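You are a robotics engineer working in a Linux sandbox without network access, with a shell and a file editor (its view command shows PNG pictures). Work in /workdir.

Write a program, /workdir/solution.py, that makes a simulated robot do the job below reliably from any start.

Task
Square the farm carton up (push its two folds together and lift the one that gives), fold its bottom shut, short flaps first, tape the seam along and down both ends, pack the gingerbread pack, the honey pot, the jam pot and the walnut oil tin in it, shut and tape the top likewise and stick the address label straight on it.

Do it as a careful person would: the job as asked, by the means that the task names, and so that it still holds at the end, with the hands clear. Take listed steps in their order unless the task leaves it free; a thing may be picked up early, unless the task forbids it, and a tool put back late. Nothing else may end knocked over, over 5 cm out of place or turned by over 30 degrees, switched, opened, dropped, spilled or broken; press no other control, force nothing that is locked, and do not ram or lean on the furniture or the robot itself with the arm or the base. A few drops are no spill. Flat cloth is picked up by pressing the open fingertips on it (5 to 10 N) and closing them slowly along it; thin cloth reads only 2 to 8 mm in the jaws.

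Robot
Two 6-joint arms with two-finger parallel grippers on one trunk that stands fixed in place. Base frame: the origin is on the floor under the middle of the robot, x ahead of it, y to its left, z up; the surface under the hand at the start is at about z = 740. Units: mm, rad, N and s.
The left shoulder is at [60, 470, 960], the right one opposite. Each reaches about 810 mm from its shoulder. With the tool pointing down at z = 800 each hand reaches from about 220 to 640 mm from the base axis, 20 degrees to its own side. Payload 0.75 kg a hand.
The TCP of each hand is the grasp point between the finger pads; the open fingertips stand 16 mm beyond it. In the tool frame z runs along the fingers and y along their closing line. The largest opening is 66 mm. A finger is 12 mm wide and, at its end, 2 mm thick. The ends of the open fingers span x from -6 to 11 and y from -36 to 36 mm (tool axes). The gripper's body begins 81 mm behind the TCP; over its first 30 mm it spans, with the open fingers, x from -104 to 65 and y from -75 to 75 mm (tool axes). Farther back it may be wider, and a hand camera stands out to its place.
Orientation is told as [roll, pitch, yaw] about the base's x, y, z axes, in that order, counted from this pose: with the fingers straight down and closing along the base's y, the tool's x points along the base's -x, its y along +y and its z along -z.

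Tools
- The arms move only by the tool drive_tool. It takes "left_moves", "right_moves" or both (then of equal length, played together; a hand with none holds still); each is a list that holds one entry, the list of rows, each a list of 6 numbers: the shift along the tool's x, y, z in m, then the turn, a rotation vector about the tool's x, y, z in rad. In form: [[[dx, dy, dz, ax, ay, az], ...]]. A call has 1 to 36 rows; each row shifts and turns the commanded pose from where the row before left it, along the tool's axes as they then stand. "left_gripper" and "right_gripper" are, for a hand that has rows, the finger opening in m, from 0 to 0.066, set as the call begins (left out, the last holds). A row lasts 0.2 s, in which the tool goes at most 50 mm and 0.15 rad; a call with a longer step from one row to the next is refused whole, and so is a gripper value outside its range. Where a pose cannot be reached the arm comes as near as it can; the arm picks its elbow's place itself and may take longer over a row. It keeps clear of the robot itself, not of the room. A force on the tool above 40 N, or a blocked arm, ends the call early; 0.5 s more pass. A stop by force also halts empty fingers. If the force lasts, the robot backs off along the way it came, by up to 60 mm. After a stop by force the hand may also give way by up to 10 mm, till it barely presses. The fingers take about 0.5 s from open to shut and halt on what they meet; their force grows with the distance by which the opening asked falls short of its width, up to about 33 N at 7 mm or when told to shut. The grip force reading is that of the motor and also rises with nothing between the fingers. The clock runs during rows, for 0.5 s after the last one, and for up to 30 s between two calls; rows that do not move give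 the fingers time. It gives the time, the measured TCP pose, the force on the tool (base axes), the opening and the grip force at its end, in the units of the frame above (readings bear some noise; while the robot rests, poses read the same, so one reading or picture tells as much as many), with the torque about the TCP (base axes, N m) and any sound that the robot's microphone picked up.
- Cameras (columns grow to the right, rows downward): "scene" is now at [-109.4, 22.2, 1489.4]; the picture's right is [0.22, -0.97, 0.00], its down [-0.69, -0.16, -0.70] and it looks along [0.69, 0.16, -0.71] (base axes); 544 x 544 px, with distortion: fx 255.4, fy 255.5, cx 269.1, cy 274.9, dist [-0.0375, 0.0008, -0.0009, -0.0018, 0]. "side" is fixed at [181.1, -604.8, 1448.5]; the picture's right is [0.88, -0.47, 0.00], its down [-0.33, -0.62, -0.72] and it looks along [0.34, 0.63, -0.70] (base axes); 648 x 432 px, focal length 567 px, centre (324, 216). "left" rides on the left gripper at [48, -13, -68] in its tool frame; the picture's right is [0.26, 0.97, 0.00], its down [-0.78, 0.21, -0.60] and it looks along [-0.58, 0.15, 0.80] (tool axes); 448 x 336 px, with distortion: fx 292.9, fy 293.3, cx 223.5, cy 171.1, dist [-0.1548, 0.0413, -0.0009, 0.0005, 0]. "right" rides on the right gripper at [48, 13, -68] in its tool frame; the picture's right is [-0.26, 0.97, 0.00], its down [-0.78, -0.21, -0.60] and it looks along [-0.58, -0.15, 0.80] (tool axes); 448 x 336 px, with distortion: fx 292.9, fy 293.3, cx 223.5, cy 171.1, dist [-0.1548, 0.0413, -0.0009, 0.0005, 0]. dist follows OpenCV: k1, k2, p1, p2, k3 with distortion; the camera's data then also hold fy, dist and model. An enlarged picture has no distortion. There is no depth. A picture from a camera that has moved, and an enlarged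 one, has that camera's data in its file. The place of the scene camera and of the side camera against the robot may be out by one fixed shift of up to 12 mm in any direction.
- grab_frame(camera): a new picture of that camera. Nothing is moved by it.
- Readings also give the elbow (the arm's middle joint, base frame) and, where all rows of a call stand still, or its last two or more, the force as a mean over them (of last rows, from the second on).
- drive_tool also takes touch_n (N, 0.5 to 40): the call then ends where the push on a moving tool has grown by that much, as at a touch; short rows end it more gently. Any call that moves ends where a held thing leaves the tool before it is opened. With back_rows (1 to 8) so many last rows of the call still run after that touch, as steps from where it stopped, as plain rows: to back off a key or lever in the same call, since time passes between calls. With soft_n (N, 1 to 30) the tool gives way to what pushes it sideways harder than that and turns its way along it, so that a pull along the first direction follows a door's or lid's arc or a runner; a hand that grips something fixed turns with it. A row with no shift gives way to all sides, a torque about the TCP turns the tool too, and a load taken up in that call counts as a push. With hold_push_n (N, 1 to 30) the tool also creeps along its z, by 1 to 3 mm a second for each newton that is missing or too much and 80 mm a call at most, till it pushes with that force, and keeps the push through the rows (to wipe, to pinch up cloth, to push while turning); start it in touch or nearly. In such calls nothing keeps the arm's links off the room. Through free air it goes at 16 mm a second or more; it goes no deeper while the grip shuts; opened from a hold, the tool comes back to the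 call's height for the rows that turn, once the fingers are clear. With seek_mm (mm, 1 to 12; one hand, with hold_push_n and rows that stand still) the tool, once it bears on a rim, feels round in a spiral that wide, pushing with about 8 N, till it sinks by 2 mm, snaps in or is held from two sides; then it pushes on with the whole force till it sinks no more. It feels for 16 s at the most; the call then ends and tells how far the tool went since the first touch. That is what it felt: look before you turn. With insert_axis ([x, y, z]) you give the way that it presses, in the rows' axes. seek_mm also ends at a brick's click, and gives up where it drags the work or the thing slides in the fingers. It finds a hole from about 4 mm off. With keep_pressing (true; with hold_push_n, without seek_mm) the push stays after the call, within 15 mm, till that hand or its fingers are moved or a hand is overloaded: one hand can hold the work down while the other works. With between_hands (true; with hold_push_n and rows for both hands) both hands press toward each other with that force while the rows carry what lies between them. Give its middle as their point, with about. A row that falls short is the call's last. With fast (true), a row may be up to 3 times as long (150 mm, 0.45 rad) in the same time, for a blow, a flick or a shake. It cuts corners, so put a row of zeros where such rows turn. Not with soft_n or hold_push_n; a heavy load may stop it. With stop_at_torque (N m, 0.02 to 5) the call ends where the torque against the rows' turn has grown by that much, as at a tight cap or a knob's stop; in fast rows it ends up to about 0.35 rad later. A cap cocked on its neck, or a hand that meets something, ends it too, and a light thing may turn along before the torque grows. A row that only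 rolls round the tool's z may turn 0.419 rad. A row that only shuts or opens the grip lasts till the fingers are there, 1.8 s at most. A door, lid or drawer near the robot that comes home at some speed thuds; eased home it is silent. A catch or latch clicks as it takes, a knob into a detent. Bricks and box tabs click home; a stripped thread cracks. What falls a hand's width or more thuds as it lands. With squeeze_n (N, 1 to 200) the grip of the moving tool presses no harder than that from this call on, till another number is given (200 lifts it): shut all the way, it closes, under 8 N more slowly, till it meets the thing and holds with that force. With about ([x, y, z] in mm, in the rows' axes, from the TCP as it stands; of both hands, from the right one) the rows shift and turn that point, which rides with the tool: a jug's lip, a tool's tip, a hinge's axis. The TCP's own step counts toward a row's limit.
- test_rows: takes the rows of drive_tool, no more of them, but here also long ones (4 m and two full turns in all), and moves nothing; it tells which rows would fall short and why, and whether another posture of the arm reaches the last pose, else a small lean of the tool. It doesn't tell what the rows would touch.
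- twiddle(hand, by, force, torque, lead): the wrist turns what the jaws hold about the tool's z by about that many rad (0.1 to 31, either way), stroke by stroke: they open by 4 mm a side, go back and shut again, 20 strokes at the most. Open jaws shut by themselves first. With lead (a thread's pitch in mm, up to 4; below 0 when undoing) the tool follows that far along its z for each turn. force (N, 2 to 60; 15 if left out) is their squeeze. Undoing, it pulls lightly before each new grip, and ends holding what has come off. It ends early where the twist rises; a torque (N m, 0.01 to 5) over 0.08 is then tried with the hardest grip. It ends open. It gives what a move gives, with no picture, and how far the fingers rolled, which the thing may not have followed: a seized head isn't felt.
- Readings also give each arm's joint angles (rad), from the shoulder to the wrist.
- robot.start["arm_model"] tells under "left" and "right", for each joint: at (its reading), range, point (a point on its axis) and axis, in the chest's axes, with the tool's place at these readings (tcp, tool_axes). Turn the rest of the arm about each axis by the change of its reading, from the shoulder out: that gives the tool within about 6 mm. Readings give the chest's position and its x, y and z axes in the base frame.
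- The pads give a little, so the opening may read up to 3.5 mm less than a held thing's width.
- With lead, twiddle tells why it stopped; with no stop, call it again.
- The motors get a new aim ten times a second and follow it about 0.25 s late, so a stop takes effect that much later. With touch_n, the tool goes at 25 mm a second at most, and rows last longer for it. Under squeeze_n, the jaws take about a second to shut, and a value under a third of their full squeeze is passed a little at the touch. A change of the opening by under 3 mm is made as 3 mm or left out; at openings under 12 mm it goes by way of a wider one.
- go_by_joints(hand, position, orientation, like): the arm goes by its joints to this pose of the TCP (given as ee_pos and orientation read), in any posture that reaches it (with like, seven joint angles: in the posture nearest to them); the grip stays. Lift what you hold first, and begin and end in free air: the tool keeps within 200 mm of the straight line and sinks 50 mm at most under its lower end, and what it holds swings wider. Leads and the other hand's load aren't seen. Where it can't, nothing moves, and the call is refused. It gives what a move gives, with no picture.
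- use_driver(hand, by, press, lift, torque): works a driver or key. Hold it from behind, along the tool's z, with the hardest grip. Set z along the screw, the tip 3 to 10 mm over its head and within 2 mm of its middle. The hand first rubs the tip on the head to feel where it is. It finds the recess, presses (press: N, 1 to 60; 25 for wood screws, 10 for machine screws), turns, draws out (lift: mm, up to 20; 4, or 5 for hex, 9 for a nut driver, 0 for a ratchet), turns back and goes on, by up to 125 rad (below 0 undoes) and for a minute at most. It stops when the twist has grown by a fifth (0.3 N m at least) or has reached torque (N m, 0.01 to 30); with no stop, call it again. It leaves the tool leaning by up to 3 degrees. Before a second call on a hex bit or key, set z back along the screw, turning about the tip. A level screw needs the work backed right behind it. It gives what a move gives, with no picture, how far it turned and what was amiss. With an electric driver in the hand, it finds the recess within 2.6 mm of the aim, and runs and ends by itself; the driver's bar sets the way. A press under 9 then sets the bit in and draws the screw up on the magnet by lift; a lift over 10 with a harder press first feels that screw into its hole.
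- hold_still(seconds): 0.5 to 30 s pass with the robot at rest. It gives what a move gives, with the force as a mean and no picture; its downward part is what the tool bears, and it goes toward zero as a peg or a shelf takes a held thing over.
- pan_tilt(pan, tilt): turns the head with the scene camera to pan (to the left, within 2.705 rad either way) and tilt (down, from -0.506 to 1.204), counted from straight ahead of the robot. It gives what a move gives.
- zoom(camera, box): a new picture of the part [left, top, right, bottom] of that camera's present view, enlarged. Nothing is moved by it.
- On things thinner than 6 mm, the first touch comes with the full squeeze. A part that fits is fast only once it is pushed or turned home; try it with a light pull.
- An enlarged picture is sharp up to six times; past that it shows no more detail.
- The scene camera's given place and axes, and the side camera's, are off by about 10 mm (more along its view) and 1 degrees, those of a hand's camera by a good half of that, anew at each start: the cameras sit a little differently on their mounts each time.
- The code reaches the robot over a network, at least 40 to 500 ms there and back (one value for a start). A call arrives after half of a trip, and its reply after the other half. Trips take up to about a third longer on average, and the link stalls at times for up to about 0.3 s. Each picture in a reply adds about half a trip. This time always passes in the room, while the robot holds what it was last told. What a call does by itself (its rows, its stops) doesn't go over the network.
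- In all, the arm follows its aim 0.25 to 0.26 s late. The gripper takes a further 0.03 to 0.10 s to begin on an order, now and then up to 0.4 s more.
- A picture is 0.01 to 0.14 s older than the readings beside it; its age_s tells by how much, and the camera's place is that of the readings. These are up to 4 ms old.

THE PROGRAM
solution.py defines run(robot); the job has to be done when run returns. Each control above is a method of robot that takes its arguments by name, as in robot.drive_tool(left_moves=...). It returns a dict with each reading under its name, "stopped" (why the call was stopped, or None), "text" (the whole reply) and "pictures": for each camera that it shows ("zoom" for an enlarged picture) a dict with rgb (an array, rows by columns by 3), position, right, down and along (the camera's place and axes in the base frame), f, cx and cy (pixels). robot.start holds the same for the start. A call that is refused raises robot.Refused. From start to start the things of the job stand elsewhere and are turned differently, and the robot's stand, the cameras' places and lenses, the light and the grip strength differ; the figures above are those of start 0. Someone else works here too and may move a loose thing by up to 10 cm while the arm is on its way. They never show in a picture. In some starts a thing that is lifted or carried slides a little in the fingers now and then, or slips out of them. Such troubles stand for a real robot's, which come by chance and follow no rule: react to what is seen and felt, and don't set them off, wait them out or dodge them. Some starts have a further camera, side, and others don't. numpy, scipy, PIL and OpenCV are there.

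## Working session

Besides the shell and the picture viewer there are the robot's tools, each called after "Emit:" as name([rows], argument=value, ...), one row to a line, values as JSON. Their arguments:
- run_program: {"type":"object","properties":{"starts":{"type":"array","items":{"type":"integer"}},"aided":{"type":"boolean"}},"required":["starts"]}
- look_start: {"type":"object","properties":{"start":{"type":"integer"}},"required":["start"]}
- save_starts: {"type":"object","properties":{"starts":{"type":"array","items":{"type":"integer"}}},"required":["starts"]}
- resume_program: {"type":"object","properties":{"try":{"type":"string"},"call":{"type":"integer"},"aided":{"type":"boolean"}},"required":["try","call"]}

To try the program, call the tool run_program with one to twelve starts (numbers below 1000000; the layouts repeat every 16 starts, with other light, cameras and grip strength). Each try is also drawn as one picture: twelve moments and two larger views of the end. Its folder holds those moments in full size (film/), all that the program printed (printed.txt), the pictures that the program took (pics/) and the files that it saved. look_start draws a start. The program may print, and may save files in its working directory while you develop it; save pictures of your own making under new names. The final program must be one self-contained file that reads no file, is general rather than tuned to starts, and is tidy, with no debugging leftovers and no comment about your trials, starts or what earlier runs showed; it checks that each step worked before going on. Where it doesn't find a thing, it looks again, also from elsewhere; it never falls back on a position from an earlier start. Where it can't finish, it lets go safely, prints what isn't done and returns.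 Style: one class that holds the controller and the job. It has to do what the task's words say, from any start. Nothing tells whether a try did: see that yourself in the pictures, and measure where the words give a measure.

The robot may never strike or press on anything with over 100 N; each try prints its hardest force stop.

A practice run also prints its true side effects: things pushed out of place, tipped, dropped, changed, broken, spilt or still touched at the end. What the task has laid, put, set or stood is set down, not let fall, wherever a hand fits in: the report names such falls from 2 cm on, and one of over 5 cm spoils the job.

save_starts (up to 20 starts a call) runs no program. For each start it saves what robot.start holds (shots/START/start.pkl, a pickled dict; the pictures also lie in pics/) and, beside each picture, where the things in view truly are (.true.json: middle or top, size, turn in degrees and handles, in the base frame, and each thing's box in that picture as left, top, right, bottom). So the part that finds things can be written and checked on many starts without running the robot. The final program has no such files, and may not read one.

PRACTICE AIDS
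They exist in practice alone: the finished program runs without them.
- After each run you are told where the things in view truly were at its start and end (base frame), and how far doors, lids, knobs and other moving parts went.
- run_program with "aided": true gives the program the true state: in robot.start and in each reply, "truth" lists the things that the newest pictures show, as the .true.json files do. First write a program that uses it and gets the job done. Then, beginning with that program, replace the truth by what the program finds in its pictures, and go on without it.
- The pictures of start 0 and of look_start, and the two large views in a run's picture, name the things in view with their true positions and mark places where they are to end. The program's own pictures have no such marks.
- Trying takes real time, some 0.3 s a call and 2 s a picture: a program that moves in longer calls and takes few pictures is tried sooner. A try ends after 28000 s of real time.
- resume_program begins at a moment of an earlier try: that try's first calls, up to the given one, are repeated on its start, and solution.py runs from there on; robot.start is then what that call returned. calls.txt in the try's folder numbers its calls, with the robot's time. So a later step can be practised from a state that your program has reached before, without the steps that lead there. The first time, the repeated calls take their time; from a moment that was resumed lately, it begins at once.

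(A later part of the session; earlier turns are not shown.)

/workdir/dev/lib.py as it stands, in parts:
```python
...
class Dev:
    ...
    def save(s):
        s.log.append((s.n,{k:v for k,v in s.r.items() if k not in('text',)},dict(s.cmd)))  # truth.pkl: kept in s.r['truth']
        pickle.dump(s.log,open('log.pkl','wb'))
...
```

```bash
cd /workdir && cat sol/p_square.py sol/c_fold.py sol/y_job.py; ls runs/150_start82 runs/150_start82/pics runs/150_start82/film
```

```text
    # ---------------------------------------------------------------- squaring up

    def fold_pose(self, front, side, y, z, lean):
        """Shut fingers with their tips at (y, z) across the lying carton, leaning outward."""
        return front @ shift(0, y, z) @ turn("x", -side * lean) @ TIP

    def pry_open(self, front, height):
        """Pushes the two folds together and lifts the right one; False if the carton stays flat.

        The push has a lever of a few millimetres only, and only if the right fingertips bear on the
        crease itself, `height` over the table.
        """
        def left(y, z):
            return self.fold_pose(front, 1, y, z, 43)

        def right(y, z, lean=32):
            return self.fold_pose(front, -1, y, z, lean)

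        def tip(hand):
            return apply(inv(front) @ self.pose(hand), (0, 0, 16))

        self.swing("left", left(122, 130), USUAL_POSTURE)
        self.swing("right", right(-288, 130), USUAL_POSTURE)
        self.move(left(115, 22), right(-282, 22), grip={"left": 0, "right": 0}, step=25)
        if not self.lies_still("flat carton"):
            raise Stopped("the flat carton has been moved")
        self.touch_down(7, left=left(115, 0), right=right(-282, 0))
        z = level = tip("right")[2] + height
        for y in range(-282, -265, 4):
            self.move(right=right(y, z), step=4)
            z += 0.8 * np.clip(level - tip("right")[2], -2, 2)
        self.move(right=right(-261, z), step=3, wait=1)
        for y in range(-258, -213, 4):
            self.move(right=right(y, z + 20), step=4, wait=1)
            if max(self.force(hand) for hand in SIDE) > 29 or tip("right")[1] > -250:
                break
        span = np.linalg.norm(tip("left") - tip("right"))
        if span > 372:
            self.move(right=[right(y + 2, z + 38), right(-240, 60), right(-234, 84)], step=5, wait=1)
            if np.linalg.norm(tip("left") - tip("right")) < span - 8 and self.force("right") > 4:
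                return True
        self.move(right=[shift(y=-9) @ self.aim["right"], right(-258, 25), right(-262, 6, 5), right(-284, 6, 5)],
                  step=5)
        self.move(left(132, 60), right(-288, 60, 5), step=15)
        self.park(*SIDE)
        return False

    def overfold(self, front):
        """Raises the right fold till the carton is square, then folds it past square and back.

        The right fingers part meanwhile, which they can only do once the crease doesn't pinch them.
        """
        def right(angle, inward):
            radius = 2 * WIDE - inward
            return self.fold_pose(front, -1, -LONG - radius * cos(angle), 3 + radius * sin(angle), 25)

        def left(angle):
            return self.fold_pose(front, 1, 221 * cos(angle) - LONG, 6 + 221 * sin(angle), min(60, 43 + 0.5 * angle))

        self.move(right=[right(*at) for at in ((45, 6), (55, 4), (65, 2), (75, 0), (84, 0))], step=8)
        for first in (4, 16, 16):
            self.move(left=[left(angle) for angle in range(first, 48, 6)], right=self.aim["right"], grip={"right": 14},
                      step=7, wait=1)
            self.move(left=[left(angle) for angle in range(40, 9, -6)], step=7)
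            if self.width("right") > 8:
                break
        self.move(left=shift(y=2, z=-38) @ self.aim["left"], right=shift(y=22) @ self.aim["right"], step=5)
        self.move(right=[shift(y=-4, z=8) @ self.aim["right"], shift(y=-30, z=60) @ self.aim["right"]], step=5)
        self.move(left=[shift(y=10, z=12) @ self.aim["left"], shift(y=20, z=70) @ self.aim["left"],
                        shift(y=70, z=200) @ self.aim["left"]], step=20)

    def landing(self, spot, half):
        """Where the carton's edge is to come down: nearer if something is in the way, as far as table is seen."""
        covered = lattice(0, 2 * (LONG + WIDE - half) + 26, -half - 12, half + 12, 17, 77)
        edge = place(LANDING, spot[1, 3], TABLE - 7)
        while gap(apply(edge, covered), self.obstacles(*GOODS)) < 0 and edge[0, 3] > 240:
            picture = self.look((250, spot[1, 3], TABLE), 160)
            strip = project(picture, apply(edge, lattice(max(-45, 228 - edge[0, 3]), -10, -half, half, 7, 7, 5)))
            if np.mean(sample(np.float32(coloured(picture, "grey")), strip)) < 0.9:
                break
            edge = shift(-12) @ edge
        return edge

    def stand_up(self, before, middle, half, corner, spot, height, pitch=52.0):
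        """Pinches the two upright flaps of the lying carton, `half` from `middle`, and stands it at `spot`.

        The hands come in by way of `before`. The far lower edge lies `corner` behind and below the pinch.
        The wrists can't turn the whole way; the table rights the carton in the fingers as it is set down.
        """
        def pinch(pose, side, back=0.0):
            return pose @ shift(y=side * half) @ turn("y", -pitch) @ DOWN @ shift(z=-back)

        edge = self.landing(spot, half)
        for hand, side in SIDE.items():
            self.swing(hand, shift(0, side * 60, 110) @ pinch(before, side, 70), (0.9, -0.5, 2.3, 0, 0.6, 0.9))
        self.both(lambda s: [shift(z=z) @ pinch(before, s, 70) for z in (90, 0)],
                  grip={"left": 66, "right": 66}, step=25)
        self.both(lambda s: pinch(middle, s), step=14)
        self.grip(left=0, right=0)
        most, way = pitch + 22, []
        landed = edge @ turn("y", most) @ shift(-corner[0], 0, corner[1]) @ turn("y", -most)
        for angle in np.linspace(0, most, 8):
            height_over = corner[0] * sin(angle) + corner[1] * cos(angle) + 20 - angle / 7
            way.append(at_height(blend(middle, landed, (angle / most) ** 3), TABLE + height_over) @ turn("y", angle))
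        self.both(lambda s: [pinch(pose, s) for pose in way], step=14)
        way = [edge @ turn("y", angle) @ shift(-corner[0], 0, corner[1]) @ turn("y", held - angle)
               for angle, held in np.linspace((most, most), (92, pitch - 8), 5)]
        self.both(lambda s: pinch(way[0], s), step=7)
        self.both(lambda s: [pinch(pose, s) for pose in way], step=7, grip={"left": 0, "right": 0}, squeeze_n=5)
        self.grip(left=0, right=0, squeeze_n=200)
        way = [shift(z=18) @ way[-1]] + [spot @ shift(z=corner[0] + z) @ turn("y", pitch - 8) for z in (12, 4, -3)]
        self.both(lambda s: [pinch(pose, s) for pose in way], step=12)
        self.grip(left=50, right=50)
        self.both(lambda s: spot @ shift(5, s * half, height + 44) @ DOWN, step=15)
        self.both(lambda s: spot @ shift(-25, s * (half + 45), height + 95) @ DOWN, step=20)

    def stand_bottom_up(self):
        """Stands the squared tube on its top flaps."""
        front, angle = self.carton.pose, self.carton.corner
        up = 103 / sin(angle)
        middle = front @ shift(-119, -up * cos(angle), 106)
        self.stand_up(middle @ shift(y=-(125 - up) * cos(angle)), middle, LONG, (255, up + 2),
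                      FOLD_SPOT @ turn("z", 90) @ shift(up - WIDE), 2 * FLAP + WALL, 44)

    def square_up(self):
        self.note_backdrop()
        for height in (8.8, 9.6, 8) * 4:
            try:
                flat, along = self.make_room()
                self.note_backdrop()
                if not self.pry_open(flat @ shift(along, 81), height):
                    continue
                self.overfold(flat @ shift(along, 81))
            except Stopped:
                self.back_off()
            self.park(*SIDE)
            self.carton = Carton("on its side", self.things["flat carton"] @ shift(y=81), 72, OPEN, 0)
            with suppress(Failed):
                self.see_carton(self.carton._replace(corner=4))
                if self.carton.corner > 50:
                    return
        raise Failed("the flat carton doesn't give")

    # ---------------------------------------------------------------- the bottom

    def short_flap_tip(self, rim, side, x, pitch, y, z, lean):
        """Shut fingers at a short flap; `rim` lies in the middle of the opening, the seam along its y."""
        return rim @ shift(x, side * y, z) @ turn("y", pitch) @ turn("x", -side * lean) @ TIP

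    def come_to_rim(self):
        """Brings both hands over the standing tube, and gives the middle of its opening."""
        for hand, side in SIDE.items():
            self.swing(hand, place(300, side * 200, 1100) @ DOWN, USUAL_POSTURE)
        return self.carton.pose @ turn("z", 90) @ shift(z=188)

    def crease_short_flap(self, hand):
        """Folds one short flap in while the other hand holds the near long flap.

        The open tube shears at a light push, so the push acts close to the held wall. The long
        flap is held leaning outward, or the short one would catch on its edge.
        """
        side, holder, rim = SIDE[hand], OTHER[hand], self.come_to_rim()

        def hold(z):
            return rim @ shift(-WIDE - 2, -side * 62) @ turn("y", -9) @ shift(z=z) @ turn("z", -side * 90) @ DOWN

        def tips(*path):
            return [self.short_flap_tip(rim, side, -61 + max(0, -at[1]), 17, *at) for at in path]

        self.move(**{holder: hold(135), hand: tips((150, 125, 40))}, grip={holder: 50, hand: 0})
        self.move(**{holder: hold(58), hand: tips((140, 68, 40))}, step=15)
        self.grip(**{holder: 0})
        self.move(**{hand: tips((114, 68, 40), (90, 66, 38), (70, 55, 35), (56, 40, 32), (47, 23, 28), (44, 2, 26),
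                                (46, -14, 24), (50, -26, 22))}, step=9, wait=1)
        self.move(**{hand: tips((46, 10, 26), (60, 58, 30), (130, 125, 30))}, step=14)
        self.grip(**{holder: 50})
        self.move(**{holder: hold(135)}, step=20)

    def lock_short_flaps(self):
        """Folds both short flaps past level, and the far long flap over them.

        A long flap jams on short flaps that have sprung back, so the right hand keeps both down
        with its open fingers meanwhile. Afterwards the long flap keeps them down by itself.
        """
        rim, far = self.come_to_rim(), self.carton.flaps[0]

        def left(y, z):
            return self.short_flap_tip(rim, 1, 10, -8, y, z, 40)

        def right(y, z, lean, opening=44, x=10):
            """The outer fingertip is at (y, z)."""
            return self.short_flap_tip(rim, -1, x, -8, y, z, lean) @ shift(y=opening / 2 + 2)

        def corner(angle, back=0.0):
            return (rim @ shift(WIDE + 1, 0, 3) @ turn("y", -angle) @ shift(0, LONG - 6, 60)
                    @ turn("x", -72) @ turn("z", 90) @ DOWN @ shift(z=-back))

        self.move(left(130, 125), right(120, 125, 30), grip={"left": 0, "right": 44})
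        self.move([left(90, 62), left(70, 28), left(64, 0), left(66, -17)],
                  [right(85, 62, 24), right(62, 30, 18), right(54, 0, 12), right(52, -32, 0)], step=9)
        self.move(right=right(30, -32, 0, x=-4), step=8)
        self.move(right=right(35, -32, 0, 66, -4), grip={"right": 66}, wait=2)
        self.move(left=[left(75, 10), left(170, 110)], step=15)
        self.move(left=corner(far, 70), grip={"left": 56})
        self.move(left=corner(far), step=14)
        self.grip(left=0)
        self.move(left=[corner(angle) for angle in np.linspace(far, 48, 12)], step=9)
        self.move(right=right(2, -28, 0, 0, -10), grip={"right": 0}, wait=1)
        self.move(right=[right(2, 20, 8, 0, -12), right(15, 95, 25, 0, -8), right(160, 130, 25, 0)], step=14)
        self.move(left=[corner(angle) for angle in range(54, 83, 7)], step=9, wait=2)
        self.move(left=[corner(angle) for angle in range(73, 44, -7)], step=12)
        self.grip(left=30)
        self.move(left=corner(45, 70), step=14)

    def turn_by_flap(self):
        """Carries the standing carton by its near long flap, so that the seam runs away from the robot."""
        def hold(pose, z):
            return pose @ shift(20, -WIDE - 2, z) @ turn("y", 16) @ DOWN

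        for _ in range(3):
            way = [blend(self.carton.pose, TAPE_SPOT, k / 10) for k in range(11)]
            with suppress(Stopped):
                self.swing("right", hold(way[0], 320), USUAL_POSTURE)
                self.move(right=hold(way[0], 243), grip={"right": 50}, step=15)
                self.grip(right=0)
                self.move(right=[hold(pose, 258) for pose in way] + [hold(TAPE_SPOT, 243)], step=14)
                return self.see_carton(pose=TAPE_SPOT)
            self.back_off()
            self.see_carton(*(self.carton._replace(pose=pose) for pose in way[3::3]))
        raise Failed("the carton can't be turned")

    def flap_pose(self, top, side, x, angle, radius, gap=0.0, lean=38.0, pitch=0.0):
        """Shut fingers outside a long flap that is folded in by `angle`. Flatter, they would dig into the card."""
        y = WIDE - radius * sin(angle) + gap * cos(angle)
        return (top @ shift(x, side * y, radius * cos(angle) + gap * sin(angle)) @ turn("y", pitch)
                @ turn("x", -side * lean) @ TIP)

    def shut_long_flaps(self, top):
        """Shuts the left flap while the right hand still has the right one, then that one too."""
        def tips(side, *path):
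            return [self.flap_pose(top, side, -60 - 20 * side, *at, pitch=5 - 15 * side) for at in path]

        self.move(left=[at_height(tips(1, (30, 110, 60))[0], 1090), *tips(1, (30, 110, 60))], grip={"left": 0})
        self.move(left=tips(1, (35, 58, 20)), step=20)
        self.move(left=tips(1, (50, 56, 4), (70, 54, 2), (90, 52, 0), (90, 52, -14)), step=9)
        self.grip(right=50)
        self.move(right=shift(z=75) @ self.aim["right"], step=20)
        self.move(right=tips(-1, (0, 115, 45)), grip={"right": 0})
        self.move(right=tips(-1, (0, 58, 30)), step=20)
        self.move(right=tips(-1, (0, 58, 8), (20, 58, 8), (40, 58, 6), (55, 55, 4), (70, 50, 2), (90, 44, -7)), step=9)
        self.hold_seam(top)

    def shut_long_flaps_again(self, top):
        """Shuts both long flaps at once, from where they have sprung back to."""
        def tips(side, *path):
            return [self.flap_pose(top, side, -60 - 20 * side, *at, pitch=12 - 8 * side) for at in path]

        for hand, side in SIDE.items():
            self.swing(hand, tips(side, (0, 130, 60))[0], USUAL_POSTURE)
        self.both(lambda s: tips(s, (0, 58, 25)), grip={"left": 0, "right": 0}, step=20)
        self.both(lambda s: tips(s, (20, 58, 8), (40, 58, 6), (55, 55, 4), (70, 50, 2), (90, 48 + 4 * s, -9)), step=9)
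        self.hold_seam(top)

    def seam_pose(self, top, z, opening=56, lean=0.0, pitch=28.0):
        """The left hand's outer fingertip on the left flap; upright and open, the other one is on the right flap."""
        return (top @ shift(-80, 28, z) @ turn("y", -pitch) @ turn("x", -lean) @ TIP @ shift(y=-opening / 2))

    def hold_seam(self, top):
        """The left hand rights itself and opens, so that it keeps both long flaps down; the right hand leaves."""
        self.move(left=self.seam_pose(top, -4, 0, 22, 20), step=9)
        for opening in (19, 38, 56):
            self.move(left=self.seam_pose(top, -4, opening, 22, 20), grip={"left": opening})
        self.move(left=[self.seam_pose(top, -4), self.seam_pose(top, -8)], step=9)
        self.move(right=[shift(z=30) @ self.aim["right"], shift(y=-100, z=100) @ self.aim["right"]])

    def fold_bottom(self):
        """Stands the tube bottom up, with its short flaps folded in and kept down by one long flap."""
        self.change_carton(self.stand_bottom_up, posture="bottom up", pose=FOLD_SPOT, corner=88)
        self.change_carton(lambda: self.crease_short_flap("right"), flaps=(0, 0, 60, 0))
        self.change_carton(lambda: self.crease_short_flap("left"), flaps=(0, 0, 57, 57))
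        self.change_carton(self.lock_short_flaps, flaps=(39, 0, 85, 85), corner=89)
        self.turn_by_flap()


# The carton's own frame has x along the seam and z toward the end that is worked on. For each way that it
# stands: that frame over its place on the table, and how far the flaps at the other end stand out.
POSTURES = {"on its side": (shift(WALL / 2, 0, 2) @ turn("z", -90) @ turn("x", 90), FLAP),
            "bottom up": (shift(z=FLAP), FLAP),
            "on its end": (shift(WALL / 2, 0, LONG + 3) @ turn("y", -90), 2),
            "upright": (shift(z=2), 2)}

# The flaps: left, right, far and near. Their angles count inward from straight.
FLAP_HINGES = [turn("z", yaw) @ shift(out, 0, z) for yaw, out, z in
               ((90, WIDE + 2, WALL + 2), (-90, WIDE + 2, WALL + 2),
                (0, LONG + 1.5, WALL - 2), (180, LONG + 1.5, WALL - 2))]
FLAP_SHAPES = [block(-1.5, 1.5, -half, half, 0, FLAP) for half in (LONG, LONG, WIDE - 2, WIDE - 2)]
OPEN, SPLAYED, SHUT = (0, 0, 0, 0), (-50, -50, 0, 0), (90, 90, 90, 90)
SPRUNG = ((45, 45, 85, 85), (45, 0, 85, 85), (90, 45, 85, 85), (45, 90, 85, 85))
Carton = namedtuple("Carton", "posture pose corner flaps match")


def carton_parts(carton):
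    """The body and the four flaps; `corner` is the angle between the walls."""
    frame, legs = POSTURES[carton.posture]
    skew = np.eye(4)
    skew[:2, 1] = cos(carton.corner), sin(carton.corner)
    parts = [block(-LONG - 2.5, LONG + 2.5, -WIDE - 3, WIDE + 3, -legs, WALL + 1)]
    parts += [apply(hinge @ turn("y", -angle), flap)
              for hinge, flap, angle in zip(FLAP_HINGES, FLAP_SHAPES, carton.flaps)]
    return apply(carton.pose @ frame @ skew @ shift(y=(WIDE + 2) * (carton.posture == "on its side")), parts)


def fit_carton(picture, evidence, carton):
    """Fits the place, the skew and the flaps in turn. What the outline doesn't show stays as it was expected."""
    expected, area = carton, paint(picture, carton_parts(carton)).sum()

    def placed(numbers):
        return carton._replace(pose=place(*numbers[:2], TABLE, numbers[2]), corner=[*numbers, carton.corner][3])

    def worth(flaps):
        mask = paint(picture, carton_parts(carton._replace(flaps=flaps)))
        return evidence[mask > 0].sum() - area * 2e-5 * np.square(np.subtract(flaps, expected.flaps)).sum()

    limp = POSTURES[carton.posture][1] == FLAP and min(carton.flaps[2:]) < 80
    for count, size in ((3, 2), (3 + limp, 0.5), (3 + limp, 0.15)):
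        start = (*carton.pose[:2, 3], yaw_of(carton.pose), carton.corner)[:count]
        carton = placed(fit_shape(picture, evidence, lambda numbers: carton_parts(placed(numbers)), start,
                                  np.array([12, 12, 6, 8][:count]), (size,))[0])
        for i in np.flatnonzero(np.less(expected.flaps, 80)):
            angles = expected.flaps[i] + np.arange(-16, 17)
            carton = carton._replace(flaps=max(((*carton.flaps[:i], angle, *carton.flaps[i + 1:])
                                                for angle in angles), key=worth))
    mask = paint(picture, carton_parts(carton)) > 0
    patches = cv2.connectedComponents(np.uint8(evidence > 0.5))[1]
    joined = (patches > 0) & np.isin(patches, patches[mask])
    wrong = (joined & ~mask).sum() + (mask & (evidence < -0.8)).sum()
    return carton._replace(match=(joined.sum() - wrong) / max(1, joined.sum(), area / 3))


# The red and the orange parts of the tape gun, from its roller: the handle, the roll, and the tape round the roller.
GUN_PARTS = shape(block(-292, -160, 24, 46, -17, 17), drum(-106, 61, 56, -24, 24),
                  np.concatenate([drum(0, 0, 12.5, -24, 24), block(-70, -68, 80, 82, -24, 24)]))


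def fit_gun(picture, evidence, tool, grip, count):
    """The tool's pose in the frame of the gun, which may have turned and slid from `grip`."""
    def moved(numbers):
        pivot, twist, along, across = [*numbers, 0, 0, 0][:4]
        return shift(along, 0, across) @ grip @ turn("y", pivot) @ turn("z", twist)

    def parts_of(numbers):
        return apply(tool @ inv(moved(numbers)), GUN_PARTS)

    steps = np.array([4, 4, 8, 6][:count])
    numbers, covered = fit_shape(picture, evidence, parts_of, np.zeros(count), steps, (1.5, 0.5, 0.15))
    return moved(numbers), covered / max(1, paint(picture, parts_of(numbers)).sum())

    # ---------------------------------------------------------------- the job

    def look_round(self):
        self.aim_head()
        self.calibrate()
        self.survey()

    def turn_over(self):
        self.tidy_gun()
        self.change_carton(self.tip_over, posture="on its end", pose=TURN_SPOT, flaps=OPEN)
        self.change_carton(self.turn_upright, posture="upright", pose=BOX_SPOT, flaps=OPEN)

    def pack_all(self):
        self.change_carton(self.splay_long_flaps, flaps=SPLAYED)
        for name in GOODS:
            self.pack(name)
        del self.things["open carton"]

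    def stick_label(self):
        askew = self.take_label()
        for action in (lambda: self.lay_label(askew), lambda: self.press_label(self.see_label())):
            try:
                action()
            except Stopped:
                self.back_off()
        if abs(yaw_of(inv(self.carton.pose) @ self.see_label())) > 8:
            raise Failed("the label lies askew")

    def do_job(self):
        steps = [("finding the things", self.look_round),
                 ("squaring the carton up", self.square_up),
                 ("folding the bottom", self.fold_bottom),
                 ("taping the bottom", lambda: self.seal(self.shut_long_flaps)),
                 ("turning the carton over", self.turn_over),
                 ("packing", self.pack_all),
                 ("shutting and taping the top", lambda: self.seal(self.shut_top)),
                 ("sticking the label on", self.stick_label),
                 ("putting the tape gun in its place", self.tidy_gun)]
        for done, (_, step) in enumerate(steps):
            try:
                step()
            except Failed as failure:
                with suppress(Failed):
                    self.back_off()
                print(f"Stopped, because {failure}. Not done: {', '.join(name for name, _ in steps[done:])}.")
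                return
        print("; ".join(["The carton is packed, taped and labelled", *self.mishaps]) + ".")
runs/150_start82:
calls.txt
film
film.png
pics
printed.txt
solution.py

runs/150_start82/film:
00_719s.png
01_719s.png
02_719s.png
03_719s.png
04_719s.png
05_719s.png
06_751s.png
07_751s.png
08_751s.png
09_751s.png
10_751s.png
11_751s.png

runs/150_start82/pics:
483_zoom.json
483_zoom.png
484_side.json
484_side.png
485_right.json
485_right.png
486_left.json
486_left.png
```

```bash
cd /workdir && cat sol/m_control.py sol/t_label.py; cat dev/harness.py; cat tmp/exp.py; cat tmp/exp_batch.py
```

```text
class CartonPacker:
    """The controller of both arms and the job."""

    def __init__(self, robot):
        self.robot = robot
        self.reading = dict(robot.start)
        self.heard, self.mishaps = [], []
        self.errors = np.zeros(len(ERROR_SPREAD))
        self.grey = np.ones(3, np.float32)
        self.things = {"platform": place(0, 0)}
        self.load = {hand: NO_LOAD for hand in SIDE}
        self.put_back = {}
        self.carton = self.gun_home = self.gun_grip = self.scene = self.backdrop = None
        self.aim, self.sent, self.joints, self.heading = {}, {}, {}, {}
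        self.take_measured()

    # ---------------------------------------------------------------- moving

    def call(self, control, **arguments):
        try:
            reply = getattr(self.robot, control)(**arguments)
        except self.robot.Refused as refusal:
            self.take_measured()
            raise Stopped(f"{control} was refused: {refusal}") from refusal
        self.reading.update(reply)
        self.heard += [line for line in reply["text"].splitlines() if line.startswith("heard")]
        return reply

    def has_heard(self, sound, since=0):
        return any(sound in line for line in self.heard[since:])

    def pose(self, hand):
        return true_tool(self.errors, hand, self.measured_joints(hand))

    def measured_joints(self, hand):
        return np.delete(self.reading[hand + "_joint angles"], 2)

    def width(self, hand):
        return self.reading[hand + "_width"]

    def force(self, hand):
        return np.linalg.norm(self.reading[hand + "_wrist_force"])

    def solve(self, hand, pose, near=None, margin=0.04):
        """The joint readings at which the tool truly has this pose, or None."""
        offsets, foot = arm_errors(self.errors, hand)
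        joints = solve_arm(hand, inv(foot) @ pose, offsets + (self.joints[hand] if near is None else near), margin)
        return None if joints is None else joints - offsets

    def command_for(self, hand, joints, heading):
        """The pose to command so that the soft joints, moving in `heading`, come to `joints`."""
        own, carried = weight_torques(hand, joints, self.load[hand])
        friction = JOINT_FRICTION + FRICTION_BY_TORQUE * np.abs(own + carried)
        sag = SAG_BY_OWN_WEIGHT * own + SAG_BY_LOAD * carried
        return arm_frames(hand, np.clip(joints + heading * friction - sag, JOINT_LOW, JOINT_HIGH))[1]

    def swing(self, hand, pose, near=None):
        """Goes by the joints through free air, which also makes the commanded pose known."""
        joints = self.solve(hand, pose, near)
        if joints is None:
            raise Stopped(f"the {hand} hand can't reach a pose")
        heading = np.clip((joints - self.joints[hand]) / 0.05, -1, 1)
        sent = self.command_for(hand, joints, heading)
        reply = self.call("go_by_joints", hand=hand, position=sent[:3, 3].tolist(),
                          orientation=Rotation.from_matrix((sent @ DOWN)[:3, :3]).as_euler("xyz").tolist(),
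                          like=np.insert(joints, 2, 0).tolist())
        self.aim[hand], self.sent[hand], self.joints[hand], self.heading[hand] = pose, sent, joints, heading
        if reply["stopped"]:
            self.take_measured()
            raise Stopped(f"the {hand} hand met something on its way")

    def flip_wrist(self, hand, point, pose, near):
        """Goes through the straight wrist to its other posture, keeping `point` (tool frame) on its way."""
        first, last = self.joints[hand], self.solve(hand, pose, near)
        if last is None:
            raise Stopped(f"the {hand} hand can't reach a pose")
        start, end = apply(self.aim[hand], point), apply(pose, point)
        path = []
        for share in np.linspace(0, 1, 21)[1:]:
            joints, goal = first + share * (last - first), start + share * (end - start)
            joints[:3] = least_squares(
                lambda arm: apply(true_tool(self.errors, hand, np.r_[arm, joints[3:]]), point) - goal, joints[:3]).x
            path.append(true_tool(self.errors, hand, joints))
        return self.move(**{hand: path}, step=45)

    def take_measured(self):
        for hand in SIDE:
            self.joints[hand], self.heading[hand] = self.measured_joints(hand), np.zeros(6)
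            self.aim[hand], self.sent[hand] = self.pose(hand), arm_frames(hand, self.joints[hand])[1]

    def sample(self, paths, step):
        """Cuts the hands' paths, which are played together, into the poses of single rows."""
        count = max(len(path) for path in paths.values())
        poses = {hand: [self.aim[hand]] for hand in paths}
        for i in range(count):
            legs = {hand: (poses[hand][-1], path[min(i, len(path) - 1)]) for hand, path in paths.items()}
            rows = max(max(np.linalg.norm(b[:3, 3] - a[:3, 3]) / step,
                           np.linalg.norm(rotation_vector(inv(a) @ b)) / np.clip(step / 120, 0, max(0.1, step / 350)))
                       for a, b in legs.values())
            rows = max(1, int(np.ceil(rows - 0.01)))
            for hand, (a, b) in legs.items():
                poses[hand] += [blend(a, b, (k + 1) / rows) for k in range(rows)]
        return {hand: samples[1:] for hand, samples in poses.items()}

    def plan_rows(self, hand, poses):
        """For each pose the state that the hand is in once it is there."""
        joints, heading, states = self.joints[hand], self.heading[hand], []
        for pose in poses:
            after = self.solve(hand, pose, joints)
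            if after is None or np.abs(after - joints).max() > 1.2:
                raise Stopped(f"the {hand} hand can't reach {pose[:3, 3].round()}")
            heading = np.clip(heading + (after - joints) / 0.004, -1, 1)
            joints = after
            states.append((pose, self.command_for(hand, joints, heading), joints, heading))
        return states

    def move(self, left=None, right=None, step=30.0, grip=None, wait=0, may_stop=False, **options):
        """Moves through a pose or a list of poses, `step` mm a row. False if it was stopped."""
        paths = {hand: path if isinstance(path, list) else [path]
                 for hand, path in (("left", left), ("right", right)) if path is not None}
        states = {hand: self.plan_rows(hand, poses + poses[-1:] * wait)
                  for hand, poses in self.sample(paths, step).items()}
        rows = {hand: [] for hand in paths}
        for now in zip(*states.values()):
            legs = [(self.sent[hand], state[1]) for hand, state in zip(paths, now)]
            parts = 1 + int(max(max(np.linalg.norm(b[:3, 3] - a[:3, 3]) / 49,
                                    np.linalg.norm(rotation_vector(inv(a) @ b)) / 0.147) for a, b in legs))
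            for hand, state, (a, b) in zip(paths, now, legs):
                for k in range(parts):
                    change = inv(blend(a, b, k / parts)) @ blend(a, b, (k + 1) / parts)
                    rows[hand].append([*(change[:3, 3] / 1000).tolist(), *rotation_vector(change).tolist()])
                self.aim[hand], self.sent[hand], self.joints[hand], self.heading[hand] = state
        options.update({hand + "_gripper": opening / 1000 for hand, opening in (grip or {}).items()})
        for first in range(0, len(next(iter(rows.values()))), 36):
            reply = self.call("drive_tool", **options,
                              **{hand + "_moves": [rows[hand][first:first + 36]] for hand in paths})
            if reply["stopped"] or any("out of reach" in key for key in reply):
                self.take_measured()
                if may_stop:
                    return False
                raise Stopped(reply["stopped"] or "a pose was out of reach")
        return True

    def both(self, poses_of, **options):
        """Moves both hands; `poses_of` gives a hand's path from its side, +1 or -1."""
        return self.move(poses_of(1), poses_of(-1), **options)

    def grip(self, left=None, right=None, wait=3, **options):
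        openings = {hand: opening for hand, opening in (("left", left), ("right", right)) if opening is not None}
        return self.move(**{hand: self.aim[hand] for hand in openings}, grip=openings, wait=wait, **options)

    def holds_something(self, hand):
        self.grip(**{hand: 0})
        return self.width(hand) > 10

    def has_lost(self, hand):
        """Whether what the hand was carrying has left its fingers."""
        with suppress(Stopped):
            return hand in self.put_back and not self.holds_something(hand)
        return False

    def touch_down(self, push, **poses):
        """Lowers the hands in small steps from just over these poses, till each bears with `push` N."""
        def borne(hand):
            return self.reading[hand + "_wrist_force"][2]

        self.move(**{hand: shift(z=9) @ pose for hand, pose in poses.items()}, step=5, wait=2)
        free = {hand: min(borne(hand), 10) for hand in poses}
        for _ in range(12):
            lower = {hand: shift(z=-1.5) @ self.aim[hand] for hand in poses if borne(hand) - free[hand] < push}
            if lower:
                self.move(**lower, wait=1)

    def park(self, *hands):
        for hand in hands:
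            self.swing(hand, place(330, SIDE[hand] * 470, 1130) @ DOWN, USUAL_POSTURE)

    def rise(self, hand, height):
        """Goes straight up, as far as the arm can, to this height."""
        for z in np.arange(height, self.aim[hand][2, 3], -25):
            with suppress(Failed):
                return self.move(**{hand: at_height(self.aim[hand], z)}, step=16)

    def back_off(self):
        """Puts back what the hands hold, lets go of the carton, and takes the hands up and away."""
        self.take_measured()
        for hand in list(self.put_back) * 3:
            if hand in self.put_back:
                with suppress(Failed):
                    self.put_back[hand]()
        self.put_back.clear()
        for hand in SIDE:
            self.load[hand] = NO_LOAD
            with suppress(Failed):
                self.grip(**{hand: min(66, self.width(hand) + 12)}, squeeze_n=200)
        for hand in SIDE:
            self.rise(hand, self.aim[hand][2, 3] + 60)
        for hand in SIDE:
            self.rise(hand, 1070)
        self.park(*sorted(SIDE, key=lambda hand: -self.aim[hand][2, 3]))

    # ---------------------------------------------------------------- the label

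    def label_tips(self, pinch, x, z, tilt=30.0):
        """The left hand, nearly level and closing up and down, with its fingertips at (x, z) from the pinch."""
        return pinch @ shift(x, 0, z) @ turn("y", tilt - 90) @ turn("z", 90) @ TIP

    def peeling(self, label, askew, tilt):
        """The hand's way to the label's end that stands out over the feeder, and away with it."""
        return [self.label_tips(label @ LABEL_END @ turn("z", askew), *at, tilt)
                for at in ((-35, 80), (-23, 0), (0, 0), (-1, 6), (-18, 32), (-45, 85))]

    def plan_label(self, label):
        """How far askew and how steeply to pinch the label, and how far the carton has to give way for that."""
        def cost(plan):
            askew, tilt, aside = plan
            way = self.peeling(label, askew, tilt)
            points = swept(way, hand_points(24))
            room = gap(points, dict(self.obstacles(*LOOKS), carton=shift(y=-aside) @ self.carton.pose))
            return (1000 * (not self.can_follow("left", way)) + 30 * max(0, 20 - room)
                    + abs(askew + 15) + 2 * tilt + aside / 3 + 30 * (aside > 0))

        return min(itertools.product(range(-45, -14, 10), (30, 38, 46, 52), range(0, 141, 35)), key=cost)

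    def label_spot(self):
        return self.upper_face() @ shift(0, 36, 1.5)

    def take_label(self):
        """Peels the label off the feeder and brings it over the carton; gives how far askew it is pinched."""
        for _ in range(4):
            askew, tilt, aside = self.plan_label(self.find("label"))
            self.slide_carton(shift(y=-aside) @ self.carton.pose)
            way = self.peeling(self.find("label"), askew, tilt)
            try:
                self.swing("left", way[0], USUAL_POSTURE)
                self.move(left=way[1], grip={"left": 24}, step=20)
                self.move(left=way[2], step=8, wait=1)
                self.grip(left=0)
            except Stopped:
                self.back_off()
                continue
            self.move(left=way[3:5], step=6)
            self.move(left=way[5], step=12)
            self.flip_wrist("left", (0, 0, 16), self.laying(askew, 16, 105), None)
            if not self.lies_still("label"):
                return askew
            self.back_off()
        raise Failed("the label stays on the feeder")

    def laying(self, askew, *at):
        """The hand over the label's spot. Peeling turns the label toward the pull, and drooping turns it back."""
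        turned = askew + 3.4 + 0.19 * (askew + 15)
        return self.label_tips(self.label_spot() @ shift(LABEL_END[0, 3] + 4) @ turn("z", turned), *at)

    def dab(self, spot, x, y, z):
        return spot @ shift(x, y, z) @ turn("x", 25) @ turn("z", -90) @ TIP

    def lay_label(self, askew):
        """Touches the label's free end down first, lays it along, and lets go once the right hand holds it down."""
        def tips(*at):
            return self.laying(askew, *at)

        spot = self.label_spot()
        self.move(left=tips(16, 56), step=8)
        self.move(left=[tips(7, 40), tips(2, 24), tips(0, 9, 33)], step=5, wait=1)
        self.swing("right", self.dab(spot, 30, -6, 90), USUAL_POSTURE)
        self.move(right=self.dab(spot, 30, 0, 15), grip={"right": 0})
        self.move(right=self.dab(spot, 30, 0, -7), step=5, wait=1)
        self.grip(left=16)
        self.move(left=[tips(-16, 12, 34), tips(-40, 28, 34)], step=6)
        self.move(left=tips(-55, 75))
        self.swing("left", place(300, 330, 1050) @ DOWN, USUAL_POSTURE)
        self.move(right=self.dab(spot, 30, 0, 14), step=12)
        self.move(right=self.dab(spot, 0, -80, 120))
        self.park(*SIDE)

    def see_label(self):
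        """Where the label lies on the carton."""
        spot = self.label_spot()
        lower = shift(z=TABLE + LABEL_END[2, 3] - spot[2, 3])
        picture = self.look(spot[:3, 3], 150)
        pose, match = find_thing(dict(picture, pose=lower @ picture["pose"]), "label", at_height(spot, TABLE))
        if match < 0.7:
            raise Failed("the label isn't seen on the carton")
        return place(*pose[:2, 3], spot[2, 3], yaw_of(spot) + wrap(yaw_of(pose) - yaw_of(spot), 180))

    def press_label(self, label):
        self.swing("right", self.dab(label, 0, -6, 90), USUAL_POSTURE)
        self.move(right=self.dab(label, 0, 0, 30), grip={"right": 0})
        for x, y in ((0, 0), (-38, 0), (-38, 21), (0, 21), (38, 21), (38, -21), (0, -21), (-38, -21)):
            self.move(right=[self.dab(label, x, y, z) for z in (14, 5, -6)], step=9, wait=1)
            self.move(right=self.dab(label, x, y, 14), step=12)
        self.move(right=self.dab(label, 0, -80, 120))
        self.park("right")


# ===== dev harness =====
import pickle, sys, traceback
np.set_printoptions(precision=2,suppress=True,linewidth=200)
def I(v): return '('+','.join(str(int(round(x))) for x in np.ravel(v))+')'
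def P(p): return I([*p[:2,3],yaw_of(p)])
class Dev(CartonPacker):
    use_truth=True; verbose=1
    def __init__(s,robot,src=None,mark=None):
        s.dry=robot.__class__.__name__=='Fake'
        if src:
            s.put_back={}; s.gun_home=None; s.mishaps=[]
            s.marks=pickle.load(open(f'/workdir/runs/{src}/marks.pkl','rb')); n,state=s.marks[mark]
            s.marks={k:v for k,v in s.marks.items() if v[0]<=n}; dry=s.dry
            s.__dict__.update(pickle.loads(state)); s.robot=robot; s.dry=dry; s.gun_home=s.things['tape gun'] if s.gun_home is None else s.gun_home; s.carton=s.carton and Carton(*s.carton); pickle.dump(s.marks,open('marks.pkl','wb'))
        else:
            s.n=0; s.seen={}; s.truth={}; s.marks={}; s.off=np.zeros(2)
            super().__init__(robot); s.note(robot.start)
        s.snaps=0; s.w={'left':66,'right':66}
        if s.dry and not src: s.backdrop=0; s.things=pickle.load(open('/workdir/dev/lay.pkl','rb'))[robot.number%16]; s.things['flat carton']=place(400,-100); s.gun_home=s.things['tape gun']
    def note(s,r):
        t=r.get('truth')
        if t:
            t=t['things'] if isinstance(t,dict) and 'things' in t else t
            if isinstance(t,dict): t=[x for v in t.values() for x in (v['things'] if isinstance(v,dict) else v)]
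            s.seen={x['name']:x for x in t}; s.truth.update(s.seen)
    def call(s,control,**k):
        n=len(s.heard); r=super().call(control,**k); s.n+=1; s.note(r)
        who='/'.join(f.name for f in traceback.extract_stack()[:-1] if f.name not in('move','both','grip','roll','swing','call','<lambda>','<module>') and 'solution' in f.filename)[-40:]
        if r.get('stopped'): print(f'  #{s.n} {who} STOPPED',r['stopped'][8:90])
        for key in r:
            if control=='drive_tool' and not key.startswith(('left','right','stops so','chest','head','time','stopped','text','pictures','truth','dry','heard')): print(f'  #{s.n}',key[:40],str(r[key])[:110])
        if len(s.heard)>n: s.sounds=getattr(s,'sounds',[])+[(f'{s.n}:'+','.join(h[7:] for h in s.heard[n:]).replace('rip','r').replace(', ',''))]
        return r
    def move(s,left=None,right=None,**k):
        show=k.pop('show',False); ok=super().move(left,right,**k)
        for h,x in (('left',left),('right',right)):
            if x is not None and (show or s.verbose>1): s.show(h)
            if x is not None and not s.dry:
                who=[f.name for f in traceback.extract_stack()[:-1] if f.name not in('move','both','grip','roll','flip_wrist','set_down')][-1]
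                with open('forces.pkl','ab') as f: pickle.dump((s.n,who,h,s.measured_joints(h),s.joints[h],s.heading[h],s.load[h],s.reading[h+'_wrist_force'],s.reading[h+'_moment'],s.pose(h),s.aim[h]),f)
        return ok
    def show(s,h):
        p,a=s.pose(h),s.aim[h]
        print(f"#{s.n} {h[0]} p{I(p[:3,3])} e{I(p[:3,3]-a[:3,3])} r{I(np.degrees(rotation_vector(p@inv(a))))} F{I(s.reading[h+'_wrist_force'])} w{s.width(h)}")
    def mark(s,name):
        st={k:v for k,v in s.__dict__.items() if k not in('robot','marks') and not callable(v)}; st['reading']={k:v for k,v in s.reading.items() if k!='pictures'}
        st['carton']=st.get('carton') and tuple(st['carton']); st['sounds']=[]; s.marks[name]=(s.n,pickle.dumps(st)); pickle.dump(s.marks,open('marks.pkl','wb'))
        print(f"== {name} {s.n}",*(x for x in getattr(s,'sounds',()) if x.split(':')[1].strip('r')),end='\n' if name in ('label','taped') else ' '); s.sounds=[]
    # dry-run stand-ins
    def measured_joints(s,h): return s.joints[h] if s.dry and h in s.joints else super().measured_joints(h)
    def width(s,h): return s.w[h] if s.dry else super().width(h)
    def pick(s,name,choose):
        def chosen(pose):
            h=choose(pose); s.w[GOODS[name][0]]=GOODS[name][1][int(abs(h[1,1])>0.7)]; return h
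        return super().pick(name,chosen)
    def pry_open(s,front,height):
        if s.dry:
            with suppress(AttributeError): super().pry_open(front,height)
            return True
        n=s.n; ok=super().pry_open(front,height); print('  pry',n,s.n,P(front),height,ok,I(s.force('right'))); return ok
    def look(s,c,r):
        if s.dry: return {'pose':shift(-109,0,1490)@turn('z',-90)@turn('x',-141),'f':340.,'cx':272.,'cy':272.,'rgb':np.ones((544,544,3),np.float32)}
        return super().look(c,r)
    def look_closely(s,name,pose): return (s.things[name],float(not(name=='label' and s.aim['left'][1,3]<200))) if s.dry else super().look_closely(name,pose)
    def take_gun(s,*a):
        s.w['right']=22; super().take_gun(*a)
    def pose(s,h): return s.aim[h] if s.dry and h in s.aim else super().pose(h)
    def begin(s):
        if s.dry: return s.park(*SIDE)
        s.aim_head(); s.calibrate(); s.survey(); s.pic()
        k=[k for k in GOODS if k in s.truth]
        if k: s.off=np.median([s.things[n][:2,3]-s.truth[n]['centre'][:2] for n in k],0)
        s.mark('cal')
    def pic(s,cam='scene'): return s.call('grab_frame',camera=cam)['pictures'][cam]
    def state(s):
        return ' '.join(f"{''.join(w[0] for w in k.split()[2:4])}={t['now']:.0f}" for k,t in sorted(s.seen.items()) if 'now' in t)
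    def peek(s,tag=''):
        s.pic(); t=s.seen.get('farm carton'); print('   ',tag,s.state(),t and (I(t['centre']),t['yaw'],t['tilt']))
    def zoomat(s,P,mag=4,cam='scene'):
        pic=s.pic(cam); H,W=pic['rgb'].shape[:2]; d=np.array(P)-pic['position']; z=d@pic['along']
        w,h=W/mag/2,H/mag/2; u=np.clip(pic['cx']+pic['f']*(d@pic['right'])/z,w,W-w); v=np.clip(pic['cy']+pic['f']*(d@pic['down'])/z,h,H-h)
        return s.call('zoom',camera=cam,box=[int(u-w),int(v-h),int(u+w),int(v+h)])['pictures']['zoom']
    def centre(s,k): return np.array(s.seen[k]['centre'],float)+(*s.off,0)
    def evidence(s,p,*colours):
        e=super().evidence(p,*colours); s.last=(dict(p,rgb=p['rgb'].astype(np.float16),tint=None),e.astype(np.float16)); return e
    def snap(s,tag,extra):
        if not getattr(s,'last',None): return
        p,e=s.last; s.last=None; del p['tint']
        pickle.dump((tag,p,s.seen,s.off,extra,{h:(s.pose(h),s.width(h)) for h in SIDE},s.things,e),open(f'snap_{s.n:03d}_{tag}.pkl','wb'))
    def lies_still(s,name):
        if s.dry: return name!='label'
        p,m=s.look_closely(name,s.things[name]); d=distance(p,s.things[name]); ok=super().lies_still(name)
        if name!='label' and (not ok or m<0.72 or d>(4 if name in GOODS else 7)): print('  still',s.n,name,'%.2f %.0f'%(m,d),ok)
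        return ok
    def find(s,name,*a):
        old=s.things.get(name); p=super().find(name,*a)
        if old is not None and name!='flat carton' and distance(old,p)>16: print('  jump',s.n,name,P(old),P(p))
        return p
    def see_label(s):
        if s.dry: return s.label_spot()
        p=super().see_label(); d=inv(s.label_spot())@p; print(' label',I(d[:2,3]),'%.1f'%yaw_of(d),end=' '); return p
    def plan_label(s,l):
        p=super().plan_label(l); print(' plan',p,end=' '); return p
    def back_off(s):
        e=sys.exc_info()[1]; print('  back_off',s.n,str(e)[:60] if e and 'row' not in str(e) else ''); super().back_off()
    def see_carton(s,*o,**k):
        want=s.carton._replace(**k)
        if s.dry: s.carton=want; return want.pose
        try: return super().see_carton(*o,**k)
        finally:
            c=s.carton; s.snap('carton',(tuple(want),tuple(c))); t=s.seen.get('farm carton')
            e=t and I(min((apply(c.pose,(0,y,0))[:2]-s.centre('farm carton')[:2] for y in ((0,) if c.posture=='on its side' else (-82,82))),key=np.linalg.norm))
            if s.verbose or c.match<0.975 or e and max(map(abs,eval(e)))>8 or distance(c.pose,want.pose)>35 or c.posture!=want.posture or not np.allclose(c.flaps,want.flaps,atol=14): print('  ',s.n,c.posture[-6:],P(c.pose),round(c.corner),I(c.flaps),'%.3f'%c.match,e or '',s.state() if s.verbose>1 else '')
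    def tape_lies(s):
        if s.dry: return True
        ok=super().tape_lies(); ok or print("    tape NOT all there",s.n); return ok
    def has_heard(s,x,*a): return x=='rip' if s.dry else super().has_heard(x,*a)

    def see_gun(s,count=4,**k):
        g=h=s.gun_grip
        if s.dry: return g
        try: h=super().see_gun(count,**k); return h
        finally:
            s.snap('gun',(g,h)); who=traceback.extract_stack()[-2]
            if 'roller =' in who.line: print(' R',I((inv(s.upper_face())@s.pose('right')@inv(h))[:3,3]),end='',sep='')
            elif s.verbose or distance(g,h)>16 or np.degrees(np.linalg.norm(rotation_vector(inv(GUN_GRIP)@h)))>14: print(' g',s.n,I(h[::2,3]),I(np.degrees(rotation_vector(inv(GUN_GRIP)@h))[1:]),end='',sep='')

    def trace(s,fn,*a,after=None,**k):
        mv=s.move; v=s.verbose; s.verbose=2
        def move(*a,**k):
            r=mv(*a,**k); (after or (lambda k:s.peek()))(k); return r
        s.move=move
        try: return fn(*a,**k)
        finally: del s.move; s.verbose=v
    def goods(s,box=None):
        s.pic(); box=np.eye(4) if box is None else box
        print('    ',*[f"{k[:3]}{I(apply(inv(box),s.centre(k)))}y{t['yaw']:.0f}t{t['tilt']}" for k,t in s.seen.items() if k in GOODS])
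    def far(s,top):
        p=top@shift(135,-50,25)@turn('z',180)@turn('y',-25)@turn('x',-25)@DOWN; q=(0.5,0.8,1,0.7,1.4,-2.4)
        s.swing('right',shift(-40,-60,110)@p,q); s.move(right=p); s.pic('right'); s.move(right=shift(-40,-60,110)@p); s.park('right')
    def steps(s,first=None,last=None):
        S=dict(cal=s.begin,squared=s.square_up,folded=s.fold_bottom,taped=lambda:s.seal(s.shut_long_flaps),over=s.turn_over,packed=s.pack_all,taped2=lambda:s.seal(s.shut_top),label=lambda:(s.stick_label(),s.tidy_gun()))
        K=list(S)
        for k in K[K.index(first)+1 if first else 0:K.index(last)+1 if last else None]:
            try: S[k]()
            except Exception as e:
                if s.dry: raise
                print('FAILED',type(e).__name__,k,*getattr(s,'sounds',()),str(e)[:100],[f.name for f in traceback.extract_tb(e.__traceback__)][1:]); [s.show(h) for h in SIDE]; s.peek(); s.look((350,-20,850),260)
                if 'side' in s.robot.start.get('pictures',{}): s.pic('side')
                return
            if k!='cal': s.mark(k)
        s.peek(); s.look((350,-20,850),230)
    def sync(s):
        if s.dry: return s
        s.reading.update(s.robot.start); s.take_measured()
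        for h in SIDE: s.sent[h]=s.command_for(h,s.joints[h],s.heading[h])
        return s
def safely(f):
    def run(robot):
        try: f(robot)
        except Exception as e:
            if robot.__class__.__name__=='Fake': raise
            print('EXC',repr(e)[:150],[(t.name,t.lineno) for t in traceback.extract_tb(e.__traceback__)][1:6])
    return run
def number(robot): return robot.number if robot.__class__.__name__=='Fake' else int(__import__('os').getcwd().split('start')[-1])
def at_snap(robot,run,mark,n):
    import glob
    d=Dev(robot,run,mark); d.verbose=0; d.n=n
    for f in sorted(glob.glob(f'/workdir/runs/{run}/snap_*.pkl')):
        if int(f.split('snap_')[1][:3])>n: break
        tag,p,seen,off,extra,hands,things,e=pickle.load(open(f,'rb')); d.things=things
        if tag=='carton': d.carton=Carton(*extra[1]); d.load['right']=NO_LOAD
        if tag=='gun': d.gun_grip=extra[1]; d.load['right']=GUN_LOAD
    if not d.dry: d.reading.update(robot.start)
    f=open(f'/workdir/runs/{run}/forces.pkl','rb')
    while True:
        try: k,who,h,qm,q,hd,load,F,M,p,a=pickle.load(f)
        except EOFError: break
        if k<=n: d.joints[h]=q; d.aim[h]=a; d.heading[h]=hd; d.sent[h]=d.command_for(h,q,hd)
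    return d
def gun_probe(d,top):
    def r(*p,**k):
        d.heard.clear(); d.roll(top,*p,**dict(dict(step=6,wait=1),**k)); h=[x[7:] for x in d.heard]
        if d.dry: return h
        g=d.gun_grip; F,M=d.reading['right_wrist_force'],d.reading['right_moment']; pic=d.look(apply(d.pose('right')@inv(g),(-110,30,0)),170); g2,m=fit_gun(pic,d.evidence(pic,'red','tape'),d.pose('right'),g); d.snap('probe',(g,g2,top)); t=d.seen.get('red tape gun'); T=inv(top)@d.pose('right')
        print(p[-1],'est',I((T@inv(g))[:3,3]),'seen',I((T@inv(g2))[:3,3]),'rot',I(np.degrees(rotation_vector(g@inv(g2)))),'grip',I(g2[:3,3]),'F',I(F),'M',M[1],'w',d.width('right'),'%.2f'%m,t and I(apply(inv(d.pose('right')@inv(g)),d.centre('red tape gun'))),h); return h
    return r
@safely
def run(robot):
    d=Dev(robot,'148_start82','packed').sync(); d.verbose=0
    d.see_carton(flaps=SPLAYED); print(P(d.carton.pose),d.carton.flaps)
    def after(k):
        if d.dry: return
        d.look((350,0,860),200); t=d.seen.get('farm carton'); print('     ',d.state(),t and (I(t['centre']),t['yaw']))
    d.trace(d.shut_top,d.upper_face(),after=after)
@safely
def run(robot):
    d=Dev(robot); d.verbose=0; d.steps()
```

```bash
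cd /workdir && sed -n 418,436p runs/147_start82/calls.txt | cut -c1-330; cat runs/150_start82/printed.txt | cut -c1-200 | tail -20; python - <<'E'
from PIL import Image
ims=[Image.open(f'runs/150_start82/pics/{n}.png').convert('RGB') for n in ('483_zoom','484_side','485_right','486_left')]
ims=[i.resize((int(i.width*420/i.height),420)) for i in ims]
W=ims[0].width+ims[1].width
m=Image.new('RGB',(max(W,ims[2].width+ims[3].width),840))
m.paste(ims[0],(0,0));m.paste(ims[1],(ims[0].width,0));m.paste(ims[2],(0,420));m.paste(ims[3],(ims[2].width,420))
m.save('tmp/m.png')
E
```

```text
418 722.0 s go_by_joints
419 724.6 s go_by_joints
420 726.2 s drive_tool
421 730.8 s drive_tool
422 732.1 s drive_tool
423 733.3 s drive_tool
424 735.9 s drive_tool
425 740.7 s drive_tool
426 742.9 s drive_tool
427 746.9 s drive_tool
428 748.4 s drive_tool
429 750.9 s drive_tool
430 753.3 s drive_tool
431 755.8 s go_by_joints
432 758.0 s drive_tool
433 763.0 s drive_tool
434 765.1 s drive_tool
435 766.4 s drive_tool
436 767.7 s drive_tool
left [292.1, 68.3, 909.6] [-2.4, 2.5, 1.8] 0.0
right [347.1, -50.3, 972.5] [0.1, 0.9, -5.2] 0.0
```

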